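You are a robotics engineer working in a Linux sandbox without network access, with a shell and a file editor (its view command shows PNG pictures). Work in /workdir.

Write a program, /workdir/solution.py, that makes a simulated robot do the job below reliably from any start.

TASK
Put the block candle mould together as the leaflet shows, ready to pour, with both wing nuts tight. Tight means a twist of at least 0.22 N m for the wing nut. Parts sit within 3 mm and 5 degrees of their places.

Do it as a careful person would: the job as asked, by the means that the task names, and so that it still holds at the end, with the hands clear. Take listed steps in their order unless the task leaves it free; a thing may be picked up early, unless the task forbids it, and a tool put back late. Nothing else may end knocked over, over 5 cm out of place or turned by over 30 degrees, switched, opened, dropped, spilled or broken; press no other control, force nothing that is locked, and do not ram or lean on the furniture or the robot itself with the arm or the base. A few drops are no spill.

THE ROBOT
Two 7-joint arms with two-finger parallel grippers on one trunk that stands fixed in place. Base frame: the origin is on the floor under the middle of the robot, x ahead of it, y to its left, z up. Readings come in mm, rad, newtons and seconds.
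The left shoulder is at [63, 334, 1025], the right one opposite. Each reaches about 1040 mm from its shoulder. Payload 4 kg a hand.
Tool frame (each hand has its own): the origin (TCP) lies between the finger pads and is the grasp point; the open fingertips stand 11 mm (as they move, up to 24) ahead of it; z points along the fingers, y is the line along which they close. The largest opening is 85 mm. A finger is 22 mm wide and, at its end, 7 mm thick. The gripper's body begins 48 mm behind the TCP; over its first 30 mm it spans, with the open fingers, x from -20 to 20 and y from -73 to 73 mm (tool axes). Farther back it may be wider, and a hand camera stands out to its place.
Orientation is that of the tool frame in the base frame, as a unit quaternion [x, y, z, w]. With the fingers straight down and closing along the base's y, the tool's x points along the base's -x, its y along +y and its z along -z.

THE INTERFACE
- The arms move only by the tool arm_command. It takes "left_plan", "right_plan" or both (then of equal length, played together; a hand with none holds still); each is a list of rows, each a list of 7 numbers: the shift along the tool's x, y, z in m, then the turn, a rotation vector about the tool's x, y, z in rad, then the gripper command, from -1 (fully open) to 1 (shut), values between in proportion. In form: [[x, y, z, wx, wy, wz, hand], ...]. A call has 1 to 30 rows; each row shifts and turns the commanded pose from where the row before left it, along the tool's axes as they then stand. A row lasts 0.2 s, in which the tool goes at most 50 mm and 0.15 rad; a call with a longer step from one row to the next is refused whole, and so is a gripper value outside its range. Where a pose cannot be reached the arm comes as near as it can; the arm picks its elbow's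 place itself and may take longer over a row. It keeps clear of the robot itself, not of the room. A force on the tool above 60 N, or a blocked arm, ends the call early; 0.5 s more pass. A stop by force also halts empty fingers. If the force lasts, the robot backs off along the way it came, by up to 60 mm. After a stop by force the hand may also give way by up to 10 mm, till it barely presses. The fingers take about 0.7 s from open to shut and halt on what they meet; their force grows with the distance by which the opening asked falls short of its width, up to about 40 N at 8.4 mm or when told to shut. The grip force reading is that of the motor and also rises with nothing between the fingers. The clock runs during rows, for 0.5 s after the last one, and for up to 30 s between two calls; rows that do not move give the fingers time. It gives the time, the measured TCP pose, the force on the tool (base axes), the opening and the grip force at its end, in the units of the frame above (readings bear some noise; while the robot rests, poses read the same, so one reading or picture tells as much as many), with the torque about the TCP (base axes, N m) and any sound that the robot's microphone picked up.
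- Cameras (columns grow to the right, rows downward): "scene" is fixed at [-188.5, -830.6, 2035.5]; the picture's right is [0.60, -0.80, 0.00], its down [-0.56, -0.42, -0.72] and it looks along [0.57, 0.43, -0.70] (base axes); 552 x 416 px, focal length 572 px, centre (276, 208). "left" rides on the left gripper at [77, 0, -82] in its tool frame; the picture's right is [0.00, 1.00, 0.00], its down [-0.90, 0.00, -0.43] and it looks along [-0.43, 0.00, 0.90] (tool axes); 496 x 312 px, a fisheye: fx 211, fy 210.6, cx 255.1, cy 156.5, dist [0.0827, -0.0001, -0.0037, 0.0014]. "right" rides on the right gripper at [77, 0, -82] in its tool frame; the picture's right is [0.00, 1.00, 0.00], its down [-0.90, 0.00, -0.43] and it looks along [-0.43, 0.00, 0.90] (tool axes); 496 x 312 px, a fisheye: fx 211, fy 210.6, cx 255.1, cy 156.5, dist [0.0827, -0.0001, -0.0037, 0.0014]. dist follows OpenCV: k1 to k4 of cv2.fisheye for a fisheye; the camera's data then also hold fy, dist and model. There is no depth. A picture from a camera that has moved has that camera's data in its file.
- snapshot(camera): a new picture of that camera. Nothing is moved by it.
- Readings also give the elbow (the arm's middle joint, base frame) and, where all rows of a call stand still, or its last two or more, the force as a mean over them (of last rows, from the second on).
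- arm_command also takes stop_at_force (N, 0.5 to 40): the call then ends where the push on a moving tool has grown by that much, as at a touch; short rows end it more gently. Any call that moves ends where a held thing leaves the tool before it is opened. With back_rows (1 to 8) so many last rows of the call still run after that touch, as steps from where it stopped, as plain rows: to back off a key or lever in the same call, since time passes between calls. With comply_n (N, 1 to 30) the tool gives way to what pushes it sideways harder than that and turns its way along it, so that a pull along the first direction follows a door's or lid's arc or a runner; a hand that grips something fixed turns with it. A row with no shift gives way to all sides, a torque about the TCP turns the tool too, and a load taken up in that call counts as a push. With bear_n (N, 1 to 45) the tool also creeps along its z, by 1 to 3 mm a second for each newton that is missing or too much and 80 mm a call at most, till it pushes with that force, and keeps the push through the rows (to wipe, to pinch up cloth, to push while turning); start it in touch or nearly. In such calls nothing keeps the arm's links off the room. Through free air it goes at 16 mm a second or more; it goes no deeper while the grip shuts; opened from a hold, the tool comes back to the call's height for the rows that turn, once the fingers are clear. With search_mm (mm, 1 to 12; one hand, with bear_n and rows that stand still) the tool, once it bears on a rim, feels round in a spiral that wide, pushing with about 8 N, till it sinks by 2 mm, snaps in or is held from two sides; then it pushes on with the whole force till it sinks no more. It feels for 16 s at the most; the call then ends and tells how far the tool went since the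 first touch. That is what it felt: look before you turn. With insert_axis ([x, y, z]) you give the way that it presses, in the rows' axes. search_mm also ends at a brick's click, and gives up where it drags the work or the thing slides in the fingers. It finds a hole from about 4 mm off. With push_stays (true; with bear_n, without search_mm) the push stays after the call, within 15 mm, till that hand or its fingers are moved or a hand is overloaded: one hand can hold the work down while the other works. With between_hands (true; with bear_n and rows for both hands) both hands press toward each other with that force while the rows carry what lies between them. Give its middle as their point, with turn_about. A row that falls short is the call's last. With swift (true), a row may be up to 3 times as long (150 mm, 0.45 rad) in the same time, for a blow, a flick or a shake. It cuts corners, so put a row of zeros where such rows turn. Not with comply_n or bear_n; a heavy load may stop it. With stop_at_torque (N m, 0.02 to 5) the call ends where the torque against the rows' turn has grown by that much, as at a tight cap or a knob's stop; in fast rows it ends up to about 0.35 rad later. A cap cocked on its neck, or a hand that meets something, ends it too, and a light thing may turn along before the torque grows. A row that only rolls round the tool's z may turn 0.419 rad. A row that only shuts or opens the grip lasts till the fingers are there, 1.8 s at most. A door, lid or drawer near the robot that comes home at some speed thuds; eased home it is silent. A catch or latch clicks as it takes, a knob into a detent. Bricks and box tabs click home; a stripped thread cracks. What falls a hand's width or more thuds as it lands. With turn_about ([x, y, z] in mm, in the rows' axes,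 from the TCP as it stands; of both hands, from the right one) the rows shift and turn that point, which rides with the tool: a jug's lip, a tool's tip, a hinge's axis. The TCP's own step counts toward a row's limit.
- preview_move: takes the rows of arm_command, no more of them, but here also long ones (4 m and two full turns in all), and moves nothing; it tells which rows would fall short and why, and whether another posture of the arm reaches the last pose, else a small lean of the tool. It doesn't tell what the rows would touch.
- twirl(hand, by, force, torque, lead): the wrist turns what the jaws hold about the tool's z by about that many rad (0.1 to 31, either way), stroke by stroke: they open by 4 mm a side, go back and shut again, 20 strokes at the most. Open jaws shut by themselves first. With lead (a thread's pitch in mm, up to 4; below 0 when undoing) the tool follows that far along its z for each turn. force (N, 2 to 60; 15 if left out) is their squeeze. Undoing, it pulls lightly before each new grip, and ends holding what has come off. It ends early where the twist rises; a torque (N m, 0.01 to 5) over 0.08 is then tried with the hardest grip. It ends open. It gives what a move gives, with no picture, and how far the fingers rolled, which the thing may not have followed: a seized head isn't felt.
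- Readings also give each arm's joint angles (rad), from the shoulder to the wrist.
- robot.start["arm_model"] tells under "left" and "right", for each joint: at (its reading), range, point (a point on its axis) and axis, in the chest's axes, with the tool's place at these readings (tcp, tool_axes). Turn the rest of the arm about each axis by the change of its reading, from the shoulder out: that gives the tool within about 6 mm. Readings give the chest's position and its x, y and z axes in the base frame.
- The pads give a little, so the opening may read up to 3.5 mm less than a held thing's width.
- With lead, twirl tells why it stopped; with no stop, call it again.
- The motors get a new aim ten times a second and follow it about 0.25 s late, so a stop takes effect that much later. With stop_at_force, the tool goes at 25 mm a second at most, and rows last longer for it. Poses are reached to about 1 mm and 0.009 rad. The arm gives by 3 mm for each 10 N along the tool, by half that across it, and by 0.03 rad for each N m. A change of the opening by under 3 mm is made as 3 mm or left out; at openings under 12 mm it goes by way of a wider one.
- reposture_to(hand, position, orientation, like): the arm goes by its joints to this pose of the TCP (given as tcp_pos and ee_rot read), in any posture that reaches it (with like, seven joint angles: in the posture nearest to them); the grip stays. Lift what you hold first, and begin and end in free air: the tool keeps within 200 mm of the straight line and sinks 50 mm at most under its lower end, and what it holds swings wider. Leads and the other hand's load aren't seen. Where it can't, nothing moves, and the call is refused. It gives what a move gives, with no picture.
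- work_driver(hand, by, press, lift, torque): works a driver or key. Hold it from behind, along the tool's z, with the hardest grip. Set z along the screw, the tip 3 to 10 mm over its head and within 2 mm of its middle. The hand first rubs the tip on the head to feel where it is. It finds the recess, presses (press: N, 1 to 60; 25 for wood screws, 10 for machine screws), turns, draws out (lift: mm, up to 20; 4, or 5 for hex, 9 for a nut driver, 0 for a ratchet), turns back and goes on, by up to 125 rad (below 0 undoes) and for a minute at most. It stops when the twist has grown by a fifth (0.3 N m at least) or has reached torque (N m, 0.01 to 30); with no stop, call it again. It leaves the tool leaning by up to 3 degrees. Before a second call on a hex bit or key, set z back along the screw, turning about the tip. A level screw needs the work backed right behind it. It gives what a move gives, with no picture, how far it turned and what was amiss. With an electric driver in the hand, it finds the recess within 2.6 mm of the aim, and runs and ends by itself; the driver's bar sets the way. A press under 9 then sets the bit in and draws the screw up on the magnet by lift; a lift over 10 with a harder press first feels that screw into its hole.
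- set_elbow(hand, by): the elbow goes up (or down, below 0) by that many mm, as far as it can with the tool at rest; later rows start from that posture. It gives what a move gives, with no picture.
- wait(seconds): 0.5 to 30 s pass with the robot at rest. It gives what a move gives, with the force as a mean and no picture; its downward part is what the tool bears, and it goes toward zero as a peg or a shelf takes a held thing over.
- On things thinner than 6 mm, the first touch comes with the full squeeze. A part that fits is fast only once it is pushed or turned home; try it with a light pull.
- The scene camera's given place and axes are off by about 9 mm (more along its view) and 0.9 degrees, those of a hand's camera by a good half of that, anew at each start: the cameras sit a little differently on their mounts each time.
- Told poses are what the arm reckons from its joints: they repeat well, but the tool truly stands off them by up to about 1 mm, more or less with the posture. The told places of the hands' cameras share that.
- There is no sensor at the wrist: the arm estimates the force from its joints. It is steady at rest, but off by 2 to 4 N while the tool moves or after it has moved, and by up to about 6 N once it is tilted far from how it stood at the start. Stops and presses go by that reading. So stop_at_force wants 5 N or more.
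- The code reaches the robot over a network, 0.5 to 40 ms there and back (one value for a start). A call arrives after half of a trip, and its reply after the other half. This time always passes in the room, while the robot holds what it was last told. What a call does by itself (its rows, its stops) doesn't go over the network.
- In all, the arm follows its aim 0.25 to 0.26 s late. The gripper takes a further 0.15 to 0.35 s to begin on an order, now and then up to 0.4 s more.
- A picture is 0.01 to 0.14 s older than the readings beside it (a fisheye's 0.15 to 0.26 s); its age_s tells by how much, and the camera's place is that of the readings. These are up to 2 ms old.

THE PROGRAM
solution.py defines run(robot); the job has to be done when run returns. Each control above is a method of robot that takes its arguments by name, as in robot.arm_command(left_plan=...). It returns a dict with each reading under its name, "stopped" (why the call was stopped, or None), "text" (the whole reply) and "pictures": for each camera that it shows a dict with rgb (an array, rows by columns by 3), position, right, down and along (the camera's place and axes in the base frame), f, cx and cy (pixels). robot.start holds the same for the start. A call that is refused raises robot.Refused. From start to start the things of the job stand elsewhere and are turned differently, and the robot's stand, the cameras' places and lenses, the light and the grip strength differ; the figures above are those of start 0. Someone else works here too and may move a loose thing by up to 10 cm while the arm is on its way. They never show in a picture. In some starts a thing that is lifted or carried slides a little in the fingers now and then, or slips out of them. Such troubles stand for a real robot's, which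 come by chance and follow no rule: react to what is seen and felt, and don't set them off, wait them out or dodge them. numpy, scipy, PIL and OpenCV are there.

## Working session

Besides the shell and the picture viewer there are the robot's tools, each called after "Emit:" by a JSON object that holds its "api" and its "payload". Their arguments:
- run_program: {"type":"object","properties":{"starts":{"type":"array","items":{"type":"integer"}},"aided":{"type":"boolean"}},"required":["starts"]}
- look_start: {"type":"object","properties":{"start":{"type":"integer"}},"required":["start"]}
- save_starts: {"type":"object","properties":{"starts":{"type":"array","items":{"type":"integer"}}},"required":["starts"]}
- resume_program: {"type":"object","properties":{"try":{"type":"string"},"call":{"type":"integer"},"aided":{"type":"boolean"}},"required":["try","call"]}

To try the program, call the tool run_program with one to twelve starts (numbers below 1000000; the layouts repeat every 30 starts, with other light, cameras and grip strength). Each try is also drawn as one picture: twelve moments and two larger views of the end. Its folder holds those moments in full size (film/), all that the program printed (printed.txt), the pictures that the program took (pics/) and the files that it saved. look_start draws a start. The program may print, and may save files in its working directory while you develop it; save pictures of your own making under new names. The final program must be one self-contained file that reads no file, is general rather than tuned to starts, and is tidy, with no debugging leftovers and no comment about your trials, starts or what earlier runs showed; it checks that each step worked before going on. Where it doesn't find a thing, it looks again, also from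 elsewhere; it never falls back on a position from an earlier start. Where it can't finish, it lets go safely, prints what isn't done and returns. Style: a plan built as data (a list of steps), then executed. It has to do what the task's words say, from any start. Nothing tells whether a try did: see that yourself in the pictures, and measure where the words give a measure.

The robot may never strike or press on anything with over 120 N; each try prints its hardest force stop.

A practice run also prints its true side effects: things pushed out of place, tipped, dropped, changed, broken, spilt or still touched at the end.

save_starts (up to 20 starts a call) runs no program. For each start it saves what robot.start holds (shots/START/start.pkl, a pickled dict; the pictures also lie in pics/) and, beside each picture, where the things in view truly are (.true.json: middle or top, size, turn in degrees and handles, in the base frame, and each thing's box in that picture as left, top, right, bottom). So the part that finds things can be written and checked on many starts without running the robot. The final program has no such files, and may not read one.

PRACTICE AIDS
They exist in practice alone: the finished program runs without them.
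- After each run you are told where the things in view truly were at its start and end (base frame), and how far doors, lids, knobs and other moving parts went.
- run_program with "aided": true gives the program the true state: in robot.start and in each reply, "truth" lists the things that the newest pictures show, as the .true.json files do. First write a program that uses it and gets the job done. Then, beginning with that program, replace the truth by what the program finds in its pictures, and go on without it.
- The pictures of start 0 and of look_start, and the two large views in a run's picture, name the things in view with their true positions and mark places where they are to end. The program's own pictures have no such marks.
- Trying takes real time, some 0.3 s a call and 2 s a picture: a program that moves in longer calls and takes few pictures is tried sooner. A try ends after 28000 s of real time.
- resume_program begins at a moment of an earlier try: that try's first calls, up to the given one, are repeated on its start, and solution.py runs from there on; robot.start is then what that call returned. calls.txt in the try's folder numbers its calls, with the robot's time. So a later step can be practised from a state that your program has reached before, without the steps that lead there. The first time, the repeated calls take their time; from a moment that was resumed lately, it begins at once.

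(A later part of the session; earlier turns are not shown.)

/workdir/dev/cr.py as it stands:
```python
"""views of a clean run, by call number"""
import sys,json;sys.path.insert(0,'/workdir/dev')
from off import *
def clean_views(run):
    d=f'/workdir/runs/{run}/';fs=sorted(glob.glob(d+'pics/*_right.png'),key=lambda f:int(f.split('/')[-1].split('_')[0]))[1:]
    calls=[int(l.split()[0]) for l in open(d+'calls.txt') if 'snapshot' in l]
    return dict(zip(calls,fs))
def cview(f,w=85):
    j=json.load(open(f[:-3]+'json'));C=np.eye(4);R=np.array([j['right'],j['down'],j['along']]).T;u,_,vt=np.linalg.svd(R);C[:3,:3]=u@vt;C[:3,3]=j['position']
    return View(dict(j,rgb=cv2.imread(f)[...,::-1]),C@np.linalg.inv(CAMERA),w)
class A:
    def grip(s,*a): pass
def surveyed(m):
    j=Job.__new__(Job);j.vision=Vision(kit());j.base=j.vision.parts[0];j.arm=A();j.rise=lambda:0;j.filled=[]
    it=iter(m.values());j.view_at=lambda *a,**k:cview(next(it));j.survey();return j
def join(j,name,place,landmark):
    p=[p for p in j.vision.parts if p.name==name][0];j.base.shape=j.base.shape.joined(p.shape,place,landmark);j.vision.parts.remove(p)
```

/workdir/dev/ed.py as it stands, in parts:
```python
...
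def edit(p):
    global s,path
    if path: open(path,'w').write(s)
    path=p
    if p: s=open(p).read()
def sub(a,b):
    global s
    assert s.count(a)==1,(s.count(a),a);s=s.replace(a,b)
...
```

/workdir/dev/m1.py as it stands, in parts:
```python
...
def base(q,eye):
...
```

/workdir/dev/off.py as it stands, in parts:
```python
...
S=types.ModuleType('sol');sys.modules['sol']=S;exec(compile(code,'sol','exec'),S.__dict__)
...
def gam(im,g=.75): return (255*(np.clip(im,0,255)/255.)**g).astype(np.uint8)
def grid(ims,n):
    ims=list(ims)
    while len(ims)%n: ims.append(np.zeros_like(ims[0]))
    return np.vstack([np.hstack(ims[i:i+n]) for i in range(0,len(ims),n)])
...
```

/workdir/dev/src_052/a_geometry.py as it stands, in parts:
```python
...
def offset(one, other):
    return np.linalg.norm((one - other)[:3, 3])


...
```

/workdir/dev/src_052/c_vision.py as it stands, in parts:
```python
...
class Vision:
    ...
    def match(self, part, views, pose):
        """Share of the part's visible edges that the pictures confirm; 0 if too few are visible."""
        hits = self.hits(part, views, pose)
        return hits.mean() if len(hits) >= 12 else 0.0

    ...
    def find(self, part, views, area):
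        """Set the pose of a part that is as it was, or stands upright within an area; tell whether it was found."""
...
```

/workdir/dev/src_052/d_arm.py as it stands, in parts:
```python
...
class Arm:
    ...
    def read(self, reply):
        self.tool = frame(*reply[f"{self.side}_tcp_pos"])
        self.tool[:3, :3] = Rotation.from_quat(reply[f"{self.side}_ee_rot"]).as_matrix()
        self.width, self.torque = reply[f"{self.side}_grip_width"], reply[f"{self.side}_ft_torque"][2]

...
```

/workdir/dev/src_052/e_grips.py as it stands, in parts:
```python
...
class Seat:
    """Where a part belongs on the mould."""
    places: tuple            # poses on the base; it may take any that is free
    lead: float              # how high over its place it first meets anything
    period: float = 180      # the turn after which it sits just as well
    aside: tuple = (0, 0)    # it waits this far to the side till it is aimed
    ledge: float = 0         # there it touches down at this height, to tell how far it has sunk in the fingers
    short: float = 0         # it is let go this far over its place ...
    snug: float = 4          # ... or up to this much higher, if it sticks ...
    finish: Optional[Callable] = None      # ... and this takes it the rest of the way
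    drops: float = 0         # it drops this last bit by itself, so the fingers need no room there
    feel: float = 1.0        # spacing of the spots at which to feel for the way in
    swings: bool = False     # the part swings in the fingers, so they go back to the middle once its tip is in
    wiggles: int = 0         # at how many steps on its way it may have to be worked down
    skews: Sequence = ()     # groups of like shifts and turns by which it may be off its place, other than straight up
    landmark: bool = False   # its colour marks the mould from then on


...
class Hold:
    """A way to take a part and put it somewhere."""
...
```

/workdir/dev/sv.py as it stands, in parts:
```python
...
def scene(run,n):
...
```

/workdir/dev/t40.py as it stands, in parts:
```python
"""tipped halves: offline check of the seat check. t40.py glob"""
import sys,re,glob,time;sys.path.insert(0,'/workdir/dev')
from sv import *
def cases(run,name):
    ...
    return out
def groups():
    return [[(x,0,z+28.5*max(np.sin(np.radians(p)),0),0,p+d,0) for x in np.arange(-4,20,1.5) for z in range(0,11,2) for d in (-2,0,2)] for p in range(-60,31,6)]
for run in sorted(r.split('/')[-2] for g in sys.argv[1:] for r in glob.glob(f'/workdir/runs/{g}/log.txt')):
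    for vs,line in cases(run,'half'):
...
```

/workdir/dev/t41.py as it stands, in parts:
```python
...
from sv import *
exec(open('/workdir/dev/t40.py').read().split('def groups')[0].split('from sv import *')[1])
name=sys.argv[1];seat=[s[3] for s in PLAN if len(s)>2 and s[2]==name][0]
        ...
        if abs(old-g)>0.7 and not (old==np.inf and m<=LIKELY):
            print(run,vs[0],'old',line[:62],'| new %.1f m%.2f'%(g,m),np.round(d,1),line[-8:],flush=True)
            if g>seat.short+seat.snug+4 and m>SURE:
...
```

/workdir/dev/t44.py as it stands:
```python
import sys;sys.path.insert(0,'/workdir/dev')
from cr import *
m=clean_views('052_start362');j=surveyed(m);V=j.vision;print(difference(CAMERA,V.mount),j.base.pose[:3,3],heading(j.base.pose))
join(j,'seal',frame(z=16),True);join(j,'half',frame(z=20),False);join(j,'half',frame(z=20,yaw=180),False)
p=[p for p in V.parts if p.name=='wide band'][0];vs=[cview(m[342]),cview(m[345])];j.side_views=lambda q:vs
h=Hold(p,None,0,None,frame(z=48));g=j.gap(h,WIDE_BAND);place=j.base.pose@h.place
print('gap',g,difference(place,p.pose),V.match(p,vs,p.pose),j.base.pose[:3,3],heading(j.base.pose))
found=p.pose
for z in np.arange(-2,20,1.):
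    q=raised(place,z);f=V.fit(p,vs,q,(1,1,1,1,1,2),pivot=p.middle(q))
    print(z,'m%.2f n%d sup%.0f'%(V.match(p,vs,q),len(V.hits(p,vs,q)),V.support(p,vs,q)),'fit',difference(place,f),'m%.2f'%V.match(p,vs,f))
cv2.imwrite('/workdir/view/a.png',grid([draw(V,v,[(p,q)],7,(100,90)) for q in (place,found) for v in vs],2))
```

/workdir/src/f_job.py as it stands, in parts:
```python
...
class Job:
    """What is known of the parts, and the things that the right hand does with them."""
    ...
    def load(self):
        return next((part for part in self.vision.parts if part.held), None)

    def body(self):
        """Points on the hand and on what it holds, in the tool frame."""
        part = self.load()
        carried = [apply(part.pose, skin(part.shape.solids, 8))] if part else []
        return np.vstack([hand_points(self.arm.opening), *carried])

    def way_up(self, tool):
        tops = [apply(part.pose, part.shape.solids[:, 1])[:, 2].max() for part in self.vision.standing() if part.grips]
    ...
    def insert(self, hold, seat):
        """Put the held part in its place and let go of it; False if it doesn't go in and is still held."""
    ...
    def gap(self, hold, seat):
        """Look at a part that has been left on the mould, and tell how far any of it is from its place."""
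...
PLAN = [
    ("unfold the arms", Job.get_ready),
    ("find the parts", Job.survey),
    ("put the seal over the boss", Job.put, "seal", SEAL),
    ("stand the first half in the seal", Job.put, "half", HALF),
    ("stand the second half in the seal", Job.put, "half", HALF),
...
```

```bash
cd /workdir && export OMP_NUM_THREADS=1 OPENBLAS_NUM_THREADS=1 && cat > dev/t45.py <<'E'
"""gap with and without the exact place as a candidate, on all logged checks. t45.py name,name glob..."""
import sys,re,glob,time;sys.path.insert(0,'/workdir/dev')
from sv import *
import off
exec(open('/workdir/dev/t40.py').read().split('def groups')[0].split('from sv import *')[1])
class A:
    def grip(s,*a): pass
FULL=list(off.S.STRAIGHT)
for name in sys.argv[1].split(','):
  seat=[s[3] for s in PLAN if len(s)>2 and s[2]==name][0];n=0;low=[]
  for run in sorted(r.split('/')[-2] for g in sys.argv[2:] for r in glob.glob(f'/workdir/runs/{g}/log.txt')):
    for vs,line in cases(run,name):
        res=[]
        try:
          for groups in (FULL,FULL[1:]):
            off.S.STRAIGHT=groups
            V,a=scene(run,vs[0]);b=scene(run,vs[1])[1];base=V.parts[0]
            part=min((p for p in V.parts if p.name==name),key=lambda p:offset(p.pose,base.pose))
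            j=Job.__new__(Job);j.vision,j.base,j.arm=V,base,A();j.rise=lambda:0;j.side_views=lambda p:[a,b]
            h=Hold(part,None,0,None,np.linalg.inv(base.pose)@part.pose);g=j.gap(h,seat);res.append((g,V.match(part,[a,b],part.pose)))
            if len(res)==1 and abs(g-float(line.split()[1]))<0.7: res.append(res[0]);break
        except Exception as e: print('ERR',run,vs,e);continue
        n+=1
        if res[0][0]<4: low.append((round(float(res[0][1]),2),round(res[0][0],1)))
        if abs(res[0][0]-res[1][0])>0.8: print(name,run,vs[0],'new %.1f m%.2f'%res[0],'old %.1f m%.2f'%res[1],line[line.find('TRUE'):] if 'TRUE' in line else '',flush=True)
  print(name,n,'cases; weakest accepted',sorted(low)[:5],'largest gaps',sorted(g for _,g in low)[-5:],flush=True)
E
(python3 dev/t45.py "wide band,narrow band,bridge,pin,funnel,seal" '03*' '04*' '05*' > /tmp/r1.txt 2>&1 &) ; python3 dev/t45.py "nut,half" '038*' '039*' '04*' '05*' > /tmp/r2.txt 2>&1; cat /tmp/r1.txt /tmp/r2.txt
```

```text
wide band 58 cases; weakest accepted [(0.66, np.float64(0.6)), (0.77, np.float64(1.1)), (0.78, np.float64(0.8)), (0.78, np.float64(1.7)), (0.79, np.float64(0.6))] largest gaps [np.float64(1.6), np.float64(1.6), np.float64(1.7), np.float64(1.9), np.float64(1.9)]
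narrow band 44 cases; weakest accepted [(0.73, np.float64(2.0)), (0.84, np.float64(0.9)), (0.84, np.float64(1.4)), (0.85, np.float64(2.0)), (0.86, np.float64(0.9))] largest gaps [np.float64(2.0), np.float64(2.0), np.float64(2.0), np.float64(2.1), np.float64(2.2)]
bridge 61 cases; weakest accepted [(0.67, np.float64(1.6)), (0.68, np.float64(1.8)), (0.77, np.float64(1.3)), (0.79, np.float64(1.3)), (0.8, np.float64(0.8))] largest gaps [np.float64(1.7), np.float64(1.8), np.float64(1.9), np.float64(1.9), np.float64(1.9)]
pin 53 cases; weakest accepted [(0.67, np.float64(1.8)), (0.7, np.float64(1.0)), (0.73, np.float64(1.3)), (0.76, np.float64(1.0)), (0.76, np.float64(1.1))] largest gaps [np.float64(1.7), np.float64(1.8), np.float64(1.8), np.float64(1.8), np.float64(1.8)]
funnel 032_start1 195 new 1.5 m0.77 old 3.0 m0.60 TRUE [ 614. -235. 1006.   26.] tilt 0
funnel 49 cases; weakest accepted [(0.54, np.float64(2.5)), (0.64, np.float64(1.1)), (0.65, np.float64(1.1)), (0.66, np.float64(0.9)), (0.66, np.float64(1.6))] largest gaps [np.float64(1.9), np.float64(2.1), np.float64(2.1), np.float64(2.5), np.float64(2.9)]
seal 030_start22 26 new 1.3 m0.65 old 2.9 m0.61 TRUE [ 627. -212.  916.   77.] tilt 0
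seal 031_start1 17 new 1.5 m0.79 old 2.6 m0.78 TRUE [ 612. -222.  916.  -79.] tilt 0
seal 031_start29 15 new 4.6 m0.60 old 13.3 m0.56 TRUE [ 634. -221.  930. -107.] tilt 1
seal 035_start50 3 new 5.3 m0.72 old 18.6 m0.71 TRUE [ 623. -229.  916.  -77.] tilt 15
seal 036_start50 3 new 7.4 m0.74 old 14.6 m0.73 TRUE [ 621. -228.  916.  -77.] tilt 16
seal 038_start57 17 new 3.3 m0.59 old 14.5 m0.58 TRUE [ 623. -220.  919.  -94.] tilt 12
seal 042_start217 19 new 7.5 m0.71 old 10.8 m0.66 
seal 042_start218 15 new 1.9 m0.56 old 11.7 m0.59 
seal 045_start68 15 new 3.0 m0.69 old 9.6 m0.68 TRUE [ 635. -226.  929.  -87.] tilt 1
seal 045_start73 17 new 4.7 m0.67 old 11.8 m0.62 TRUE [ 704. -230.  925. -103.] tilt 6
seal 047_start124 16 new 2.3 m0.68 old 10.0 m0.70 TRUE [ 616. -214.  930.  -74.] tilt 0
seal 183 cases; weakest accepted [(0.56, np.float64(1.9)), (0.57, np.float64(1.6)), (0.59, np.float64(3.3)), (0.62, np.float64(1.2)), (0.62, np.float64(1.2))] largest gaps [np.float64(3.0), np.float64(3.1), np.float64(3.1), np.float64(3.3), np.float64(3.3)]
nut 103 cases; weakest accepted [(0.52, np.float64(0.9)), (0.56, np.float64(1.6)), (0.57, np.float64(1.1)), (0.58, np.float64(1.1)), (0.62, np.float64(0.6))] largest gaps [np.float64(1.5), np.float64(1.6), np.float64(1.6), np.float64(1.6), np.float64(1.7)]
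half 182 cases; weakest accepted [(0.53, np.float64(1.4)), (0.55, np.float64(1.3)), (0.56, np.float64(1.5)), (0.64, np.float64(1.5)), (0.64, np.float64(1.8))] largest gaps [np.float64(1.9), np.float64(1.9), np.float64(2.0), np.float64(2.0), np.float64(2.0)]
```

```bash
cd /workdir && export OMP_NUM_THREADS=1 OPENBLAS_NUM_THREADS=1 && cp dev/src_052/f_job.py src/f_job.py && PYTHONPATH=dev python3 - <<'E'
import ed
ed.edit('src/e_grips.py')
ed.sub("    skews: Sequence = ()     # groups of like shifts and turns by which it may be off its place, other than straight up\n",
"    skews: Sequence = (np.zeros((1, 6)),)  # groups of like shifts and turns from its place, tried besides straight up\n")
ed.edit(None)
E
python3 dev/t44.py | head -2; ./build.sh; awk 'length>120' solution.py; diff solution.py dev/solution_052.py; python3 -V
```

```text
[ -1.14  -2.03 -11.49  -0.11  -0.08  -0.18] [ 695.11 -238.25  900.  ] -80.01865151152029
gap 0.6162733161301621 [-0.17 -0.48  0.06 -0.27  0.4  -0.12] 0.79554355 [ 695.05 -238.87  900.  ] -80.18082423511882
1792 solution.py
1057c1057
<     skews: Sequence = (np.zeros((1, 6)),)  # groups of like shifts and turns from its place, tried besides straight up
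---
>     skews: Sequence = ()     # groups of like shifts and turns by which it may be off its place, other than straight up
Python 3.13.15
```

```bash
cd /workdir && PYTHONPATH=dev python3 - <<'E'
import ed
ed.edit('src/f_job.py')
ed.sub('''        part = self.load()
        part.pose, part.shape = self.arm.tool @ part.pose, part.free_shape
''','''        part = self.load()
        if not self.arm.loaded:
            print(f"The {part.name} has slipped out of the fingers.")
        part.pose, part.shape = self.arm.tool @ part.pose, part.free_shape
''')
ed.edit(None)
E
./build.sh; awk 'length>120' solution.py; diff solution.py dev/solution_052.py; rm -rf dev/src_053; cp -r src dev/src_053; cp solution.py dev/solution_053.py
```

```text
1794 solution.py
1057c1057
<     skews: Sequence = (np.zeros((1, 6)),)  # groups of like shifts and turns from its place, tried besides straight up
---
>     skews: Sequence = ()     # groups of like shifts and turns by which it may be off its place, other than straight up
1372,1373d1371
<         if not self.arm.loaded:
<             print(f"The {part.name} has slipped out of the fingers.")
```

Emit:
{"api": "run_program", "payload": {"starts": [372,373,374,375,376,377,378,379,380,381,382,383]}}

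```text
start 372: the program ran to its end; ended at 1024 s after 648 calls; force stops 0; side effects: none; picture: runs/053_start372/film.png
truly, at the start (base frame, mm): mould base middle [626.0, -197.0, 967.0], turned -91.0 degrees; mould seal middle [622.0, -34.0, 906.0], turned -93.0 degrees; mould half middle [661.0, 80.0, 945.0], turned -80.0 degrees; mould half middle [655.0, 169.0, 945.0], turned 87.0 degrees; wide clamp band middle [550.0, -54.0, 907.0], turned -90.0 degrees; narrow clamp band middle [590.0, 116.0, 907.0], turned -91.0 degrees; mould bridge middle [602.0, -442.0, 921.0], turned -92.0 degrees; wick pin middle [744.0, -398.0, 968.0], turned -92.0 degrees; filling funnel middle [740.0, -488.0, 963.0], turned -92.0 degrees; wing nut middle [669.0, -400.0, 918.0], turned -100.0 degrees; wing nut middle [665.0, -490.0, 918.0], turned -84.0 degrees; leaflet middle [804.0, 73.0, 1033.0], turned -89.0 degrees
truly, at the end (base frame, mm): mould base middle [625.0, -197.0, 967.0], turned -91.0 degrees; mould seal middle [626.0, -197.0, 922.0], turned -91.0 degrees; mould half middle [625.0, -211.0, 965.0], turned -91.0 degrees; mould half middle [625.0, -182.0, 965.0], turned 89.0 degrees; wide clamp band middle [625.0, -196.0, 955.0], turned -91.0 degrees; narrow clamp band middle [625.0, -196.0, 989.0], turned -91.0 degrees; mould bridge middle [626.0, -197.0, 1015.0], turned -91.0 degrees; filling funnel middle [626.0, -210.0, 1040.0], turned -93.0 degrees; wing nut middle [626.0, -139.0, 1031.0], turned 174.0 degrees; wing nut middle [625.0, -255.0, 1031.0], turned -45.0 degrees; fittings rack middle [672.0, -445.0, 922.0], turned -92.0 degrees
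truly, parts that move: top black chest drawer slides from 0 (shut) to 353 (open) mm: 0 at the start, 0 to 0 on the way, 0 at the end; second black chest drawer slides from 0 (shut) to 353 (open) mm: 0 at the start, 0 to 0 on the way, 0 at the end
The mould is ready to pour.

start 373: the program ran to its end; ended at 1214 s after 765 calls; force stops 0; side effects: none; picture: runs/053_start373/film.png
truly, at the start (base frame, mm): mould base middle [706.0, -231.0, 967.0], turned -103.0 degrees; mould seal middle [575.0, -146.0, 906.0], turned -108.0 degrees; mould half middle [636.0, 38.0, 945.0], turned -82.0 degrees; mould half middle [651.0, 164.0, 945.0], turned 116.0 degrees; wide clamp band middle [536.0, -46.0, 907.0], turned -92.0 degrees; narrow clamp band middle [564.0, 59.0, 907.0], turned -100.0 degrees; mould bridge middle [569.0, -481.0, 921.0], turned -84.0 degrees; wick pin middle [703.0, -418.0, 968.0], turned -84.0 degrees; filling funnel middle [712.0, -507.0, 963.0], turned -84.0 degrees; wing nut middle [629.0, -430.0, 918.0], turned -92.0 degrees; wing nut middle [638.0, -519.0, 918.0], turned -76.0 degrees; fittings rack middle [638.0, -474.0, 922.0], turned -84.0 degrees; leaflet middle [821.0, 97.0, 1033.0], turned -92.0 degrees
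truly, at the end (base frame, mm): mould base middle [676.0, -231.0, 967.0], turned -83.0 degrees; mould seal middle [675.0, -231.0, 922.0], turned -82.0 degrees; mould half middle [677.0, -245.0, 965.0], turned -83.0 degrees; mould half middle [674.0, -217.0, 965.0], turned 97.0 degrees; wide clamp band middle [676.0, -231.0, 955.0], turned -82.0 degrees; narrow clamp band middle [675.0, -230.0, 989.0], turned -83.0 degrees; mould bridge middle [675.0, -231.0, 1015.0], turned -83.0 degrees; wick pin middle [675.0, -231.0, 980.0], turned -80.0 degrees; filling funnel middle [677.0, -244.0, 1040.0], turned -49.0 degrees; wing nut middle [668.0, -173.0, 1031.0], turned -13.0 degrees; wing nut middle [683.0, -288.0, 1031.0], turned -35.0 degrees; fittings rack middle [638.0, -474.0, 922.0], turned -84.0 degrees
truly, parts that move: top black chest drawer slides from 0 (shut) to 353 (open) mm: 0 at the start, 0 to 0 on the way, 0 at the end; second black chest drawer slides from 0 (shut) to 353 (open) mm: 0 at the start, 0 to 0 on the way, 0 at the end
The mould is ready to pour.

start 374: the program ran to its end; ended at 1072 s after 661 calls; force stops 0; side effects: none; picture: runs/053_start374/film.png
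truly, at the start (base frame, mm): mould base middle [623.0, -216.0, 967.0], turned -76.0 degrees; mould seal middle [639.0, -21.0, 906.0], turned -97.0 degrees; mould half middle [640.0, 59.0, 945.0], turned -95.0 degrees; mould half middle [674.0, 127.0, 945.0], turned 94.0 degrees; wide clamp band middle [547.0, -26.0, 907.0], turned -102.0 degrees; narrow clamp band middle [549.0, 78.0, 907.0], turned -106.0 degrees; mould bridge middle [581.0, -459.0, 921.0], turned -88.0 degrees; wick pin middle [719.0, -405.0, 968.0], turned -88.0 degrees; filling funnel middle [722.0, -495.0, 963.0], turned -88.0 degrees; wing nut middle [645.0, -412.0, 918.0], turned -96.0 degrees; wing nut middle [648.0, -502.0, 918.0], turned -80.0 degrees; fittings rack middle [651.0, -457.0, 922.0], turned -88.0 degrees
truly, at the end (base frame, mm): mould base middle [623.0, -216.0, 967.0], turned -76.0 degrees; mould seal middle [623.0, -216.0, 922.0], turned 105.0 degrees; mould half middle [626.0, -230.0, 965.0], turned -76.0 degrees; mould half middle [619.0, -203.0, 965.0], turned 104.0 degrees; wide clamp band middle [623.0, -217.0, 955.0], turned -76.0 degrees; narrow clamp band middle [623.0, -217.0, 989.0], turned -76.0 degrees; mould bridge middle [624.0, -217.0, 1015.0], turned -76.0 degrees; wick pin middle [624.0, -217.0, 980.0], turned -73.0 degrees; filling funnel middle [626.0, -230.0, 1040.0], turned -75.0 degrees; wing nut middle [637.0, -273.0, 1031.0], turned 158.0 degrees; wing nut middle [609.0, -160.0, 1031.0], turned -21.0 degrees; fittings rack middle [651.0, -457.0, 922.0], turned -88.0 degrees
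truly, parts that move: top black chest drawer slides from 0 (shut) to 353 (open) mm: 0 at the start, 0 to 0 on the way, 0 at the end; second black chest drawer slides from 0 (shut) to 353 (open) mm: 0 at the start, 0 to 0 on the way, 0 at the end
The mould is ready to pour.

start 375: the program ran to its end; ended at 1089 s after 705 calls; force stops 0; side effects: none; picture: runs/053_start375/film.png
truly, at the start (base frame, mm): mould base middle [623.0, -233.0, 967.0], turned -93.0 degrees; mould seal middle [650.0, -57.0, 906.0], turned -93.0 degrees; mould half middle [643.0, 39.0, 945.0], turned -73.0 degrees; mould half middle [647.0, 113.0, 945.0], turned 120.0 degrees; wide clamp band middle [556.0, -67.0, 907.0], turned -95.0 degrees; narrow clamp band middle [552.0, 126.0, 907.0], turned -74.0 degrees; mould bridge middle [571.0, -486.0, 921.0], turned -73.0 degrees; wick pin middle [691.0, -398.0, 968.0], turned -73.0 degrees; filling funnel middle [717.0, -484.0, 963.0], turned -73.0 degrees; wing nut middle [621.0, -424.0, 918.0], turned -81.0 degrees; wing nut middle [646.0, -510.0, 918.0], turned -65.0 degrees; fittings rack middle [638.0, -466.0, 922.0], turned -73.0 degrees; leaflet middle [806.0, 22.0, 1033.0], turned -87.0 degrees
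truly, at the end (base frame, mm): mould base middle [623.0, -233.0, 967.0], turned -93.0 degrees; mould seal middle [623.0, -232.0, 922.0], turned -92.0 degrees; mould half middle [622.0, -247.0, 965.0], turned -93.0 degrees; mould half middle [623.0, -218.0, 965.0], turned 87.0 degrees; wide clamp band middle [623.0, -233.0, 955.0], turned -93.0 degrees; narrow clamp band middle [622.0, -233.0, 989.0], turned -93.0 degrees; mould bridge middle [622.0, -234.0, 1015.0], turned -93.0 degrees; wick pin middle [622.0, -233.0, 980.0], turned -77.0 degrees; filling funnel middle [622.0, -247.0, 1040.0], turned -75.0 degrees; wing nut middle [626.0, -175.0, 1031.0], turned 172.0 degrees; wing nut middle [620.0, -291.0, 1031.0], turned -35.0 degrees; fittings rack middle [638.0, -466.0, 922.0], turned -73.0 degrees
truly, parts that move: top black chest drawer slides from 0 (shut) to 353 (open) mm: 0 at the start, 0 to 0 on the way, 0 at the end; second black chest drawer slides from 0 (shut) to 353 (open) mm: 0 at the start, 0 to 0 on the way, 0 at the end
The nut has slipped out of the fingers.
The mould is ready to pour.

start 376: the program ran to its end; ended at 1025 s after 654 calls; force stops 0; side effects: none; picture: runs/053_start376/film.png
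truly, at the start (base frame, mm): mould base middle [616.0, -219.0, 967.0], turned -102.0 degrees; mould seal middle [647.0, -59.0, 906.0], turned -87.0 degrees; mould half middle [634.0, 43.0, 945.0], turned -88.0 degrees; mould half middle [636.0, 134.0, 945.0], turned 120.0 degrees; wide clamp band middle [540.0, -42.0, 907.0], turned -88.0 degrees; narrow clamp band middle [554.0, 41.0, 907.0], turned -71.0 degrees; mould bridge middle [559.0, -471.0, 921.0], turned -95.0 degrees; wick pin middle [702.0, -434.0, 968.0], turned -95.0 degrees; filling funnel middle [695.0, -523.0, 963.0], turned -95.0 degrees; wing nut middle [628.0, -432.0, 918.0], turned -103.0 degrees; wing nut middle [620.0, -522.0, 918.0], turned -87.0 degrees; leaflet middle [806.0, -8.0, 1033.0], turned -89.0 degrees; fittings rack middle [629.0, -477.0, 922.0], turned -95.0 degrees
truly, at the end (base frame, mm): mould base middle [616.0, -219.0, 967.0], turned -102.0 degrees; mould seal middle [616.0, -218.0, 922.0], turned -101.0 degrees; mould half middle [613.0, -232.0, 965.0], turned -102.0 degrees; mould half middle [618.0, -205.0, 965.0], turned 78.0 degrees; wide clamp band middle [616.0, -218.0, 955.0], turned -102.0 degrees; narrow clamp band middle [616.0, -218.0, 989.0], turned -102.0 degrees; mould bridge middle [616.0, -218.0, 1015.0], turned -102.0 degrees; wick pin middle [616.0, -218.0, 980.0], turned -80.0 degrees; filling funnel middle [614.0, -231.0, 1040.0], turned -46.0 degrees; wing nut middle [604.0, -275.0, 1031.0], turned -38.0 degrees; wing nut middle [627.0, -162.0, 1031.0], turned -20.0 degrees; fittings rack middle [629.0, -477.0, 922.0], turned -95.0 degrees
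truly, parts that move: top black chest drawer slides from 0 (shut) to 353 (open) mm: 0 at the start, 0 to 0 on the way, 0 at the end; second black chest drawer slides from 0 (shut) to 353 (open) mm: 0 at the start, 0 to 0 on the way, 0 at the end
The mould is ready to pour.

start 377: the program ran to its end; ended at 1284 s after 923 calls; force stops 0; side effects: none; picture: runs/053_start377/film.png
truly, at the start (base frame, mm): mould base middle [612.0, -222.0, 967.0], turned -99.0 degrees; mould seal middle [650.0, -78.0, 906.0], turned -92.0 degrees; mould half middle [650.0, 43.0, 945.0], turned -78.0 degrees; mould half middle [624.0, 98.0, 945.0], turned 88.0 degrees; wide clamp band middle [549.0, -50.0, 907.0], turned -118.0 degrees; narrow clamp band middle [569.0, 38.0, 907.0], turned -95.0 degrees; mould bridge middle [583.0, -446.0, 921.0], turned -98.0 degrees; wick pin middle [728.0, -416.0, 968.0], turned -98.0 degrees; filling funnel middle [716.0, -505.0, 963.0], turned -98.0 degrees; wing nut middle [653.0, -410.0, 918.0], turned -106.0 degrees; wing nut middle [641.0, -500.0, 918.0], turned -90.0 degrees; fittings rack middle [652.0, -456.0, 922.0], turned -98.0 degrees; leaflet middle [805.0, 75.0, 1033.0], turned -88.0 degrees
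truly, at the end (base frame, mm): mould base middle [612.0, -222.0, 967.0], turned -99.0 degrees; mould seal middle [611.0, -221.0, 922.0], turned -99.0 degrees; mould half middle [610.0, -235.0, 965.0], turned -98.0 degrees; mould half middle [614.0, -207.0, 965.0], turned 81.0 degrees; wide clamp band middle [611.0, -221.0, 955.0], turned -99.0 degrees; narrow clamp band middle [611.0, -221.0, 989.0], turned -99.0 degrees; mould bridge middle [611.0, -222.0, 1015.0], turned -99.0 degrees; wick pin middle [611.0, -222.0, 980.0], turned -80.0 degrees; filling funnel middle [608.0, -235.0, 1040.0], turned -72.0 degrees; wing nut middle [603.0, -279.0, 1031.0], turned -48.0 degrees; wing nut middle [620.0, -164.0, 1031.0], turned -8.0 degrees; fittings rack middle [652.0, -456.0, 922.0], turned -98.0 degrees
truly, parts that move: top black chest drawer slides from 0 (shut) to 353 (open) mm: 0 at the start, 0 to 0 on the way, 0 at the end; second black chest drawer slides from 0 (shut) to 353 (open) mm: 0 at the start, 0 to 0 on the way, 0 at the end
The mould is ready to pour.

start 378: the program ran to its end; ended at 1083 s after 673 calls; force stops 0; side effects: none; picture: runs/053_start378/film.png
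truly, at the start (base frame, mm): mould base middle [653.0, -236.0, 967.0], turned -71.0 degrees; mould seal middle [658.0, -20.0, 906.0], turned -94.0 degrees; mould half middle [651.0, 46.0, 945.0], turned -92.0 degrees; mould half middle [679.0, 144.0, 945.0], turned 74.0 degrees; wide clamp band middle [564.0, -11.0, 907.0], turned -78.0 degrees; narrow clamp band middle [548.0, 118.0, 907.0], turned -71.0 degrees; mould bridge middle [589.0, -475.0, 921.0], turned -107.0 degrees; wick pin middle [737.0, -467.0, 968.0], turned -107.0 degrees; filling funnel middle [712.0, -553.0, 963.0], turned -107.0 degrees; wing nut middle [664.0, -450.0, 918.0], turned -115.0 degrees; wing nut middle [638.0, -536.0, 918.0], turned -99.0 degrees; leaflet middle [824.0, 90.0, 1033.0], turned -90.0 degrees; fittings rack middle [656.0, -495.0, 922.0], turned -107.0 degrees; top black chest drawer middle [649.0, -190.0, 765.0], slid to 0.0 (shut 0.0, open 353.0)
truly, at the end (base frame, mm): mould base middle [653.0, -236.0, 967.0], turned -71.0 degrees; mould seal middle [653.0, -236.0, 922.0], turned 109.0 degrees; mould half middle [657.0, -249.0, 965.0], turned -71.0 degrees; mould half middle [648.0, -222.0, 965.0], turned 109.0 degrees; wide clamp band middle [653.0, -235.0, 955.0], turned 109.0 degrees; narrow clamp band middle [653.0, -235.0, 989.0], turned -71.0 degrees; mould bridge middle [652.0, -236.0, 1015.0], turned -71.0 degrees; wick pin middle [652.0, -236.0, 980.0], turned -86.0 degrees; filling funnel middle [657.0, -248.0, 1040.0], turned -57.0 degrees; wing nut middle [672.0, -291.0, 1031.0], turned -45.0 degrees; wing nut middle [634.0, -181.0, 1031.0], turned -15.0 degrees; fittings rack middle [656.0, -495.0, 922.0], turned -107.0 degrees
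truly, parts that move: top black chest drawer slides from 0 (shut) to 353 (open) mm: 0 at the start, 0 to 0 on the way, 0 at the end; second black chest drawer slides from 0 (shut) to 353 (open) mm: 0 at the start, 0 to 0 on the way, 0 at the end
The mould is ready to pour.

start 379: the program ran to its end; ended at 1054 s after 674 calls; force stops 0; side effects: none; picture: runs/053_start379/film.png
truly, at the start (base frame, mm): mould base middle [635.0, -208.0, 967.0], turned -94.0 degrees; mould seal middle [655.0, -18.0, 906.0], turned -80.0 degrees; mould half middle [625.0, 79.0, 945.0], turned -81.0 degrees; mould half middle [591.0, 160.0, 945.0], turned 124.0 degrees; wide clamp band middle [553.0, -51.0, 907.0], turned -100.0 degrees; narrow clamp band middle [549.0, 62.0, 907.0], turned -105.0 degrees; mould bridge middle [610.0, -450.0, 921.0], turned -82.0 degrees; wick pin middle [741.0, -381.0, 968.0], turned -82.0 degrees; filling funnel middle [754.0, -469.0, 963.0], turned -82.0 degrees; wing nut middle [668.0, -396.0, 918.0], turned -90.0 degrees; wing nut middle [681.0, -485.0, 918.0], turned -74.0 degrees
truly, at the end (base frame, mm): mould base middle [635.0, -207.0, 967.0], turned -94.0 degrees; mould seal middle [634.0, -208.0, 922.0], turned -94.0 degrees; mould half middle [634.0, -222.0, 965.0], turned -94.0 degrees; mould half middle [636.0, -193.0, 965.0], turned 86.0 degrees; wide clamp band middle [635.0, -207.0, 955.0], turned -94.0 degrees; narrow clamp band middle [634.0, -207.0, 989.0], turned -94.0 degrees; mould bridge middle [635.0, -207.0, 1015.0], turned -93.0 degrees; wick pin middle [635.0, -207.0, 980.0], turned -53.0 degrees; filling funnel middle [634.0, -220.0, 1040.0], turned -86.0 degrees; wing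 nut middle [631.0, -265.0, 1031.0], turned 158.0 degrees; wing nut middle [639.0, -150.0, 1031.0], turned -15.0 degrees; fittings rack middle [679.0, -440.0, 922.0], turned -82.0 degrees
truly, parts that move: top black chest drawer slides from 0 (shut) to 353 (open) mm: 0 at the start, 0 to 0 on the way, 0 at the end; second black chest drawer slides from 0 (shut) to 353 (open) mm: 0 at the start, 0 to 0 on the way, 0 at the end
The mould is ready to pour.

start 380: the program ran to its end; ended at 1151 s after 759 calls; force stops 0; side effects: none; picture: runs/053_start380/film.png
truly, at the start (base frame, mm): mould base middle [622.0, -227.0, 967.0], turned -77.0 degrees; mould seal middle [677.0, -28.0, 906.0], turned -86.0 degrees; mould half middle [671.0, 50.0, 945.0], turned -110.0 degrees; mould half middle [639.0, 150.0, 945.0], turned 68.0 degrees; wide clamp band middle [560.0, -18.0, 907.0], turned -100.0 degrees; narrow clamp band middle [536.0, 126.0, 907.0], turned -76.0 degrees; mould bridge middle [570.0, -477.0, 921.0], turned -101.0 degrees; wick pin middle [717.0, -456.0, 968.0], turned -101.0 degrees; filling funnel middle [700.0, -544.0, 963.0], turned -101.0 degrees; wing nut middle [643.0, -445.0, 918.0], turned -109.0 degrees; wing nut middle [625.0, -534.0, 918.0], turned -93.0 degrees
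truly, at the end (base frame, mm): mould base middle [622.0, -227.0, 967.0], turned -77.0 degrees; mould seal middle [622.0, -227.0, 922.0], turned -78.0 degrees; mould half middle [625.0, -241.0, 965.0], turned -78.0 degrees; mould half middle [618.0, -213.0, 965.0], turned 102.0 degrees; wide clamp band middle [621.0, -226.0, 955.0], turned -78.0 degrees; narrow clamp band middle [622.0, -227.0, 989.0], turned -77.0 degrees; mould bridge middle [622.0, -226.0, 1015.0], turned -77.0 degrees; wick pin middle [621.0, -226.0, 980.0], turned -88.0 degrees; filling funnel middle [625.0, -239.0, 1040.0], turned -58.0 degrees; wing nut middle [635.0, -283.0, 1031.0], turned -23.0 degrees; wing nut middle [609.0, -170.0, 1031.0], turned -25.0 degrees; fittings rack middle [639.0, -491.0, 922.0], turned -101.0 degrees
truly, parts that move: top black chest drawer slides from 0 (shut) to 353 (open) mm: 0 at the start, 0 to 0 on the way, 0 at the end; second black chest drawer slides from 0 (shut) to 353 (open) mm: 0 at the start, 0 to 0 on the way, 0 at the end
The mould is ready to pour.

start 381: the program ran to its end; ended at 1061 s after 653 calls; force stops 0; side effects: none; picture: runs/053_start381/film.png
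truly, at the start (base frame, mm): mould base middle [653.0, -240.0, 967.0], turned -89.0 degrees; mould seal middle [536.0, -177.0, 906.0], turned -83.0 degrees; mould half middle [640.0, 21.0, 945.0], turned -76.0 degrees; mould half middle [642.0, 152.0, 945.0], turned 99.0 degrees; wide clamp band middle [550.0, -80.0, 907.0], turned -77.0 degrees; narrow clamp band middle [574.0, 105.0, 907.0], turned -85.0 degrees; mould bridge middle [566.0, -449.0, 921.0], turned -88.0 degrees; wick pin middle [704.0, -395.0, 968.0], turned -88.0 degrees; filling funnel middle [708.0, -484.0, 963.0], turned -88.0 degrees; wing nut middle [630.0, -402.0, 918.0], turned -96.0 degrees; wing nut middle [633.0, -492.0, 918.0], turned -80.0 degrees; leaflet middle [810.0, 86.0, 1033.0], turned -85.0 degrees; fittings rack middle [636.0, -447.0, 922.0], turned -88.0 degrees
truly, at the end (base frame, mm): mould base middle [653.0, -240.0, 967.0], turned -89.0 degrees; mould seal middle [654.0, -240.0, 922.0], turned -89.0 degrees; mould half middle [653.0, -254.0, 965.0], turned -89.0 degrees; mould half middle [653.0, -226.0, 965.0], turned 91.0 degrees; wide clamp band middle [653.0, -240.0, 955.0], turned -89.0 degrees; narrow clamp band middle [653.0, -240.0, 989.0], turned -89.0 degrees; mould bridge middle [653.0, -241.0, 1015.0], turned -89.0 degrees; wick pin middle [652.0, -240.0, 980.0], turned -87.0 degrees; filling funnel middle [653.0, -254.0, 1040.0], turned -87.0 degrees; wing nut middle [652.0, -182.0, 1031.0], turned 175.0 degrees; wing nut middle [654.0, -298.0, 1031.0], turned -29.0 degrees; fittings rack middle [636.0, -447.0, 922.0], turned -88.0 degrees
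truly, parts that move: top black chest drawer slides from 0 (shut) to 353 (open) mm: 0 at the start, 0 to 0 on the way, 0 at the end; second black chest drawer slides from 0 (shut) to 353 (open) mm: 0 at the start, 0 to 0 on the way, 0 at the end
The mould is ready to pour.

start 382: the program ran to its end; ended at 1119 s after 711 calls; force stops 0; side effects: none; picture: runs/053_start382/film.png
truly, at the start (base frame, mm): mould base middle [627.0, -212.0, 967.0], turned -104.0 degrees; mould seal middle [766.0, -177.0, 906.0], turned -91.0 degrees; mould half middle [642.0, 21.0, 945.0], turned -110.0 degrees; mould half middle [658.0, 101.0, 945.0], turned 90.0 degrees; wide clamp band middle [561.0, -52.0, 907.0], turned -81.0 degrees; narrow clamp band middle [569.0, 143.0, 907.0], turned -65.0 degrees; mould bridge middle [575.0, -460.0, 921.0], turned -97.0 degrees; wick pin middle [720.0, -428.0, 968.0], turned -97.0 degrees; filling funnel middle [709.0, -516.0, 963.0], turned -97.0 degrees; wing nut middle [645.0, -423.0, 918.0], turned -105.0 degrees; wing nut middle [634.0, -512.0, 918.0], turned -89.0 degrees; leaflet middle [819.0, 102.0, 1033.0], turned -90.0 degrees
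truly, at the end (base frame, mm): mould base middle [627.0, -212.0, 967.0], turned -104.0 degrees; mould seal middle [627.0, -212.0, 922.0], turned -104.0 degrees; mould half middle [623.0, -226.0, 965.0], turned -104.0 degrees; mould half middle [630.0, -197.0, 965.0], turned 76.0 degrees; wide clamp band middle [627.0, -211.0, 955.0], turned -104.0 degrees; narrow clamp band middle [627.0, -211.0, 989.0], turned -104.0 degrees; mould bridge middle [626.0, -212.0, 1015.0], turned -104.0 degrees; wick pin middle [626.0, -213.0, 980.0], turned -82.0 degrees; filling funnel middle [623.0, -225.0, 1040.0], turned -50.0 degrees; wing nut middle [613.0, -269.0, 1031.0], turned -43.0 degrees; wing nut middle [640.0, -156.0, 1031.0], turned -10.0 degrees; fittings rack middle [645.0, -468.0, 922.0], turned -97.0 degrees
truly, parts that move: top black chest drawer slides from 0 (shut) to 353 (open) mm: 0 at the start, 0 to 0 on the way, 0 at the end; second black chest drawer slides from 0 (shut) to 353 (open) mm: 0 at the start, 0 to 0 on the way, 0 at the end
The mould is ready to pour.

start 383: the program ran to its end; ended at 1053 s after 667 calls; force stops 0; side effects: none; picture: runs/053_start383/film.png
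truly, at the start (base frame, mm): mould base middle [624.0, -205.0, 967.0], turned -80.0 degrees; mould seal middle [665.0, -34.0, 906.0], turned -89.0 degrees; mould half middle [647.0, 42.0, 945.0], turned -70.0 degrees; mould half middle [633.0, 172.0, 945.0], turned 93.0 degrees; wide clamp band middle [567.0, -49.0, 907.0], turned -97.0 degrees; narrow clamp band middle [539.0, 124.0, 907.0], turned -78.0 degrees; mould bridge middle [608.0, -504.0, 921.0], turned -85.0 degrees; wick pin middle [743.0, -442.0, 968.0], turned -85.0 degrees; filling funnel middle [751.0, -531.0, 963.0], turned -85.0 degrees; wing nut middle [669.0, -453.0, 918.0], turned -93.0 degrees; wing nut middle [677.0, -543.0, 918.0], turned -77.0 degrees; fittings rack middle [678.0, -498.0, 922.0], turned -85.0 degrees
truly, at the end (base frame, mm): mould base middle [624.0, -205.0, 967.0], turned -80.0 degrees; mould seal middle [625.0, -204.0, 922.0], turned -80.0 degrees; mould half middle [627.0, -219.0, 965.0], turned -80.0 degrees; mould half middle [622.0, -191.0, 965.0], turned 100.0 degrees; wide clamp band middle [624.0, -205.0, 955.0], turned -80.0 degrees; narrow clamp band middle [624.0, -205.0, 989.0], turned -80.0 degrees; mould bridge middle [624.0, -204.0, 1015.0], turned -80.0 degrees; wick pin middle [625.0, -205.0, 980.0], turned -74.0 degrees; filling funnel middle [627.0, -218.0, 1040.0], turned -45.0 degrees; wing nut middle [614.0, -148.0, 1031.0], turned -27.0 degrees; wing nut middle [634.0, -262.0, 1031.0], turned -28.0 degrees; fittings rack middle [678.0, -498.0, 922.0], turned -85.0 degrees
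truly, parts that move: top black chest drawer slides from 0 (shut) to 353 (open) mm: 0 at the start, 0 to 0 on the way, 0 at the end; second black chest drawer slides from 0 (shut) to 353 (open) mm: 0 at the start, 0 to 0 on the way, 0 at the end
The mould is ready to pour.
```

```bash
cd /workdir && diff solution.py dev/solution_053.py && echo same && export OMP_NUM_THREADS=1 && python3 - <<'E'
import sys;sys.path.insert(0,'/workdir/dev')
from cr import *
m=clean_views('053_start372');ks=list(m)
print(ks[-14:])
ims=[]
for c in ks[-9:]:
    im=cv2.imread(m[c])[20:230,150:360];im=gam(cv2.resize(im,None,fx=2.2,fy=2.2,interpolation=cv2.INTER_CUBIC));cv2.putText(im,str(c),(4,16),0,.5,(0,255,255),1);ims.append(im)
cv2.imwrite('/workdir/view/a.png',grid(ims,3))
for r in ('053_start377','053_start376','053_start375'):
    k=list(clean_views(r));print(r,[(a,b-a) for a,b in zip(k,k[1:]) if b-a>22],len(k))
E
```

```text
same
[569, 572, 576, 581, 587, 591, 607, 610, 614, 619, 625, 629, 643, 646]
053_start377 [(377, 92), (520, 98), (661, 53), (726, 51), (789, 47), (881, 37)] 97
053_start376 [(344, 84), (471, 87)] 83
053_start375 [(362, 94), (528, 87)] 92
```

View /workdir/view/a.png

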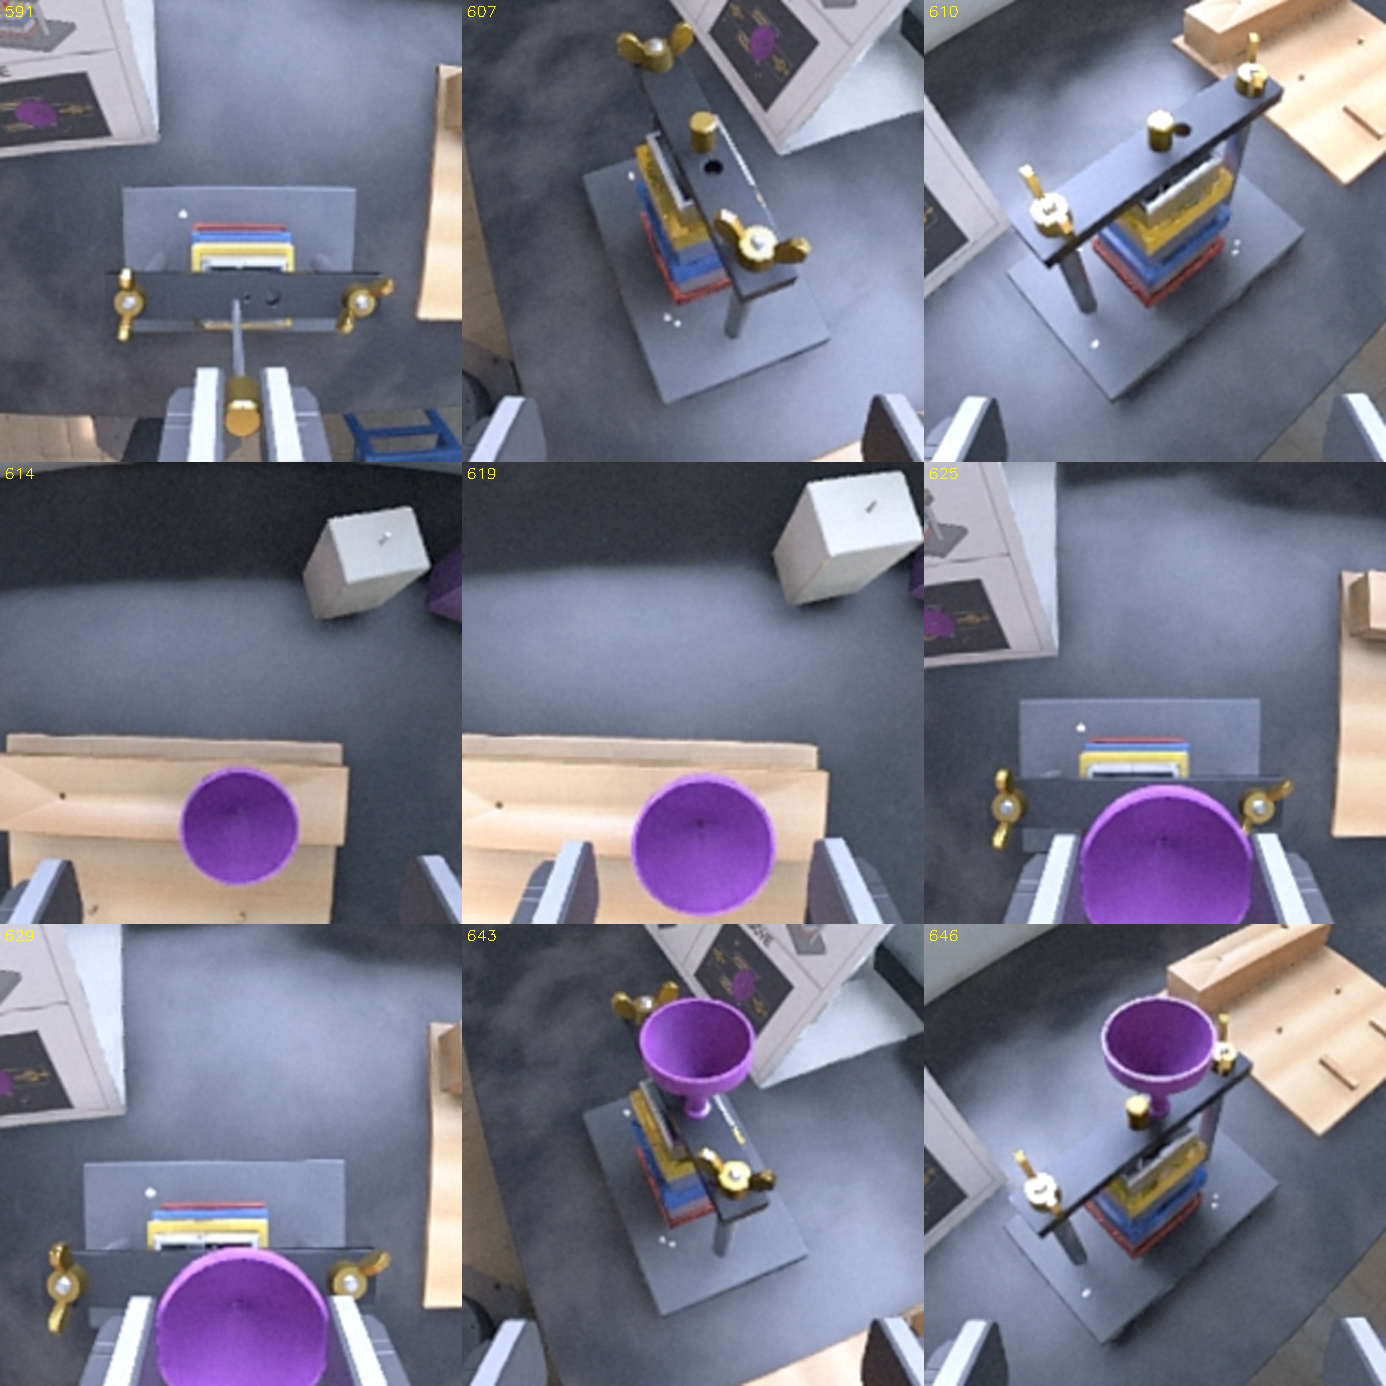

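```bash
cd /workdir && export OMP_NUM_THREADS=1 && python3 - <<'E'
import sys;sys.path.insert(0,'/workdir/dev')
from cr import *
m=clean_views('053_start377');ks=[k for k in m if k>610]
print(ks)
ims=[]
for c in ks:
    im=cv2.imread(m[c])[60:240,180:330];im=gam(cv2.resize(im,None,fx=1.65,fy=1.65,interpolation=cv2.INTER_CUBIC));cv2.putText(im,str(c),(4,16),0,.5,(0,255,255),1);ims.append(im)
cv2.imwrite('/workdir/view/a.png',grid(ims,6))
E
```

```text
[618, 621, 625, 630, 641, 645, 657, 661, 714, 718, 726, 777, 781, 789, 836, 839, 843, 848, 854, 858, 869, 873, 881, 918, 921]
```

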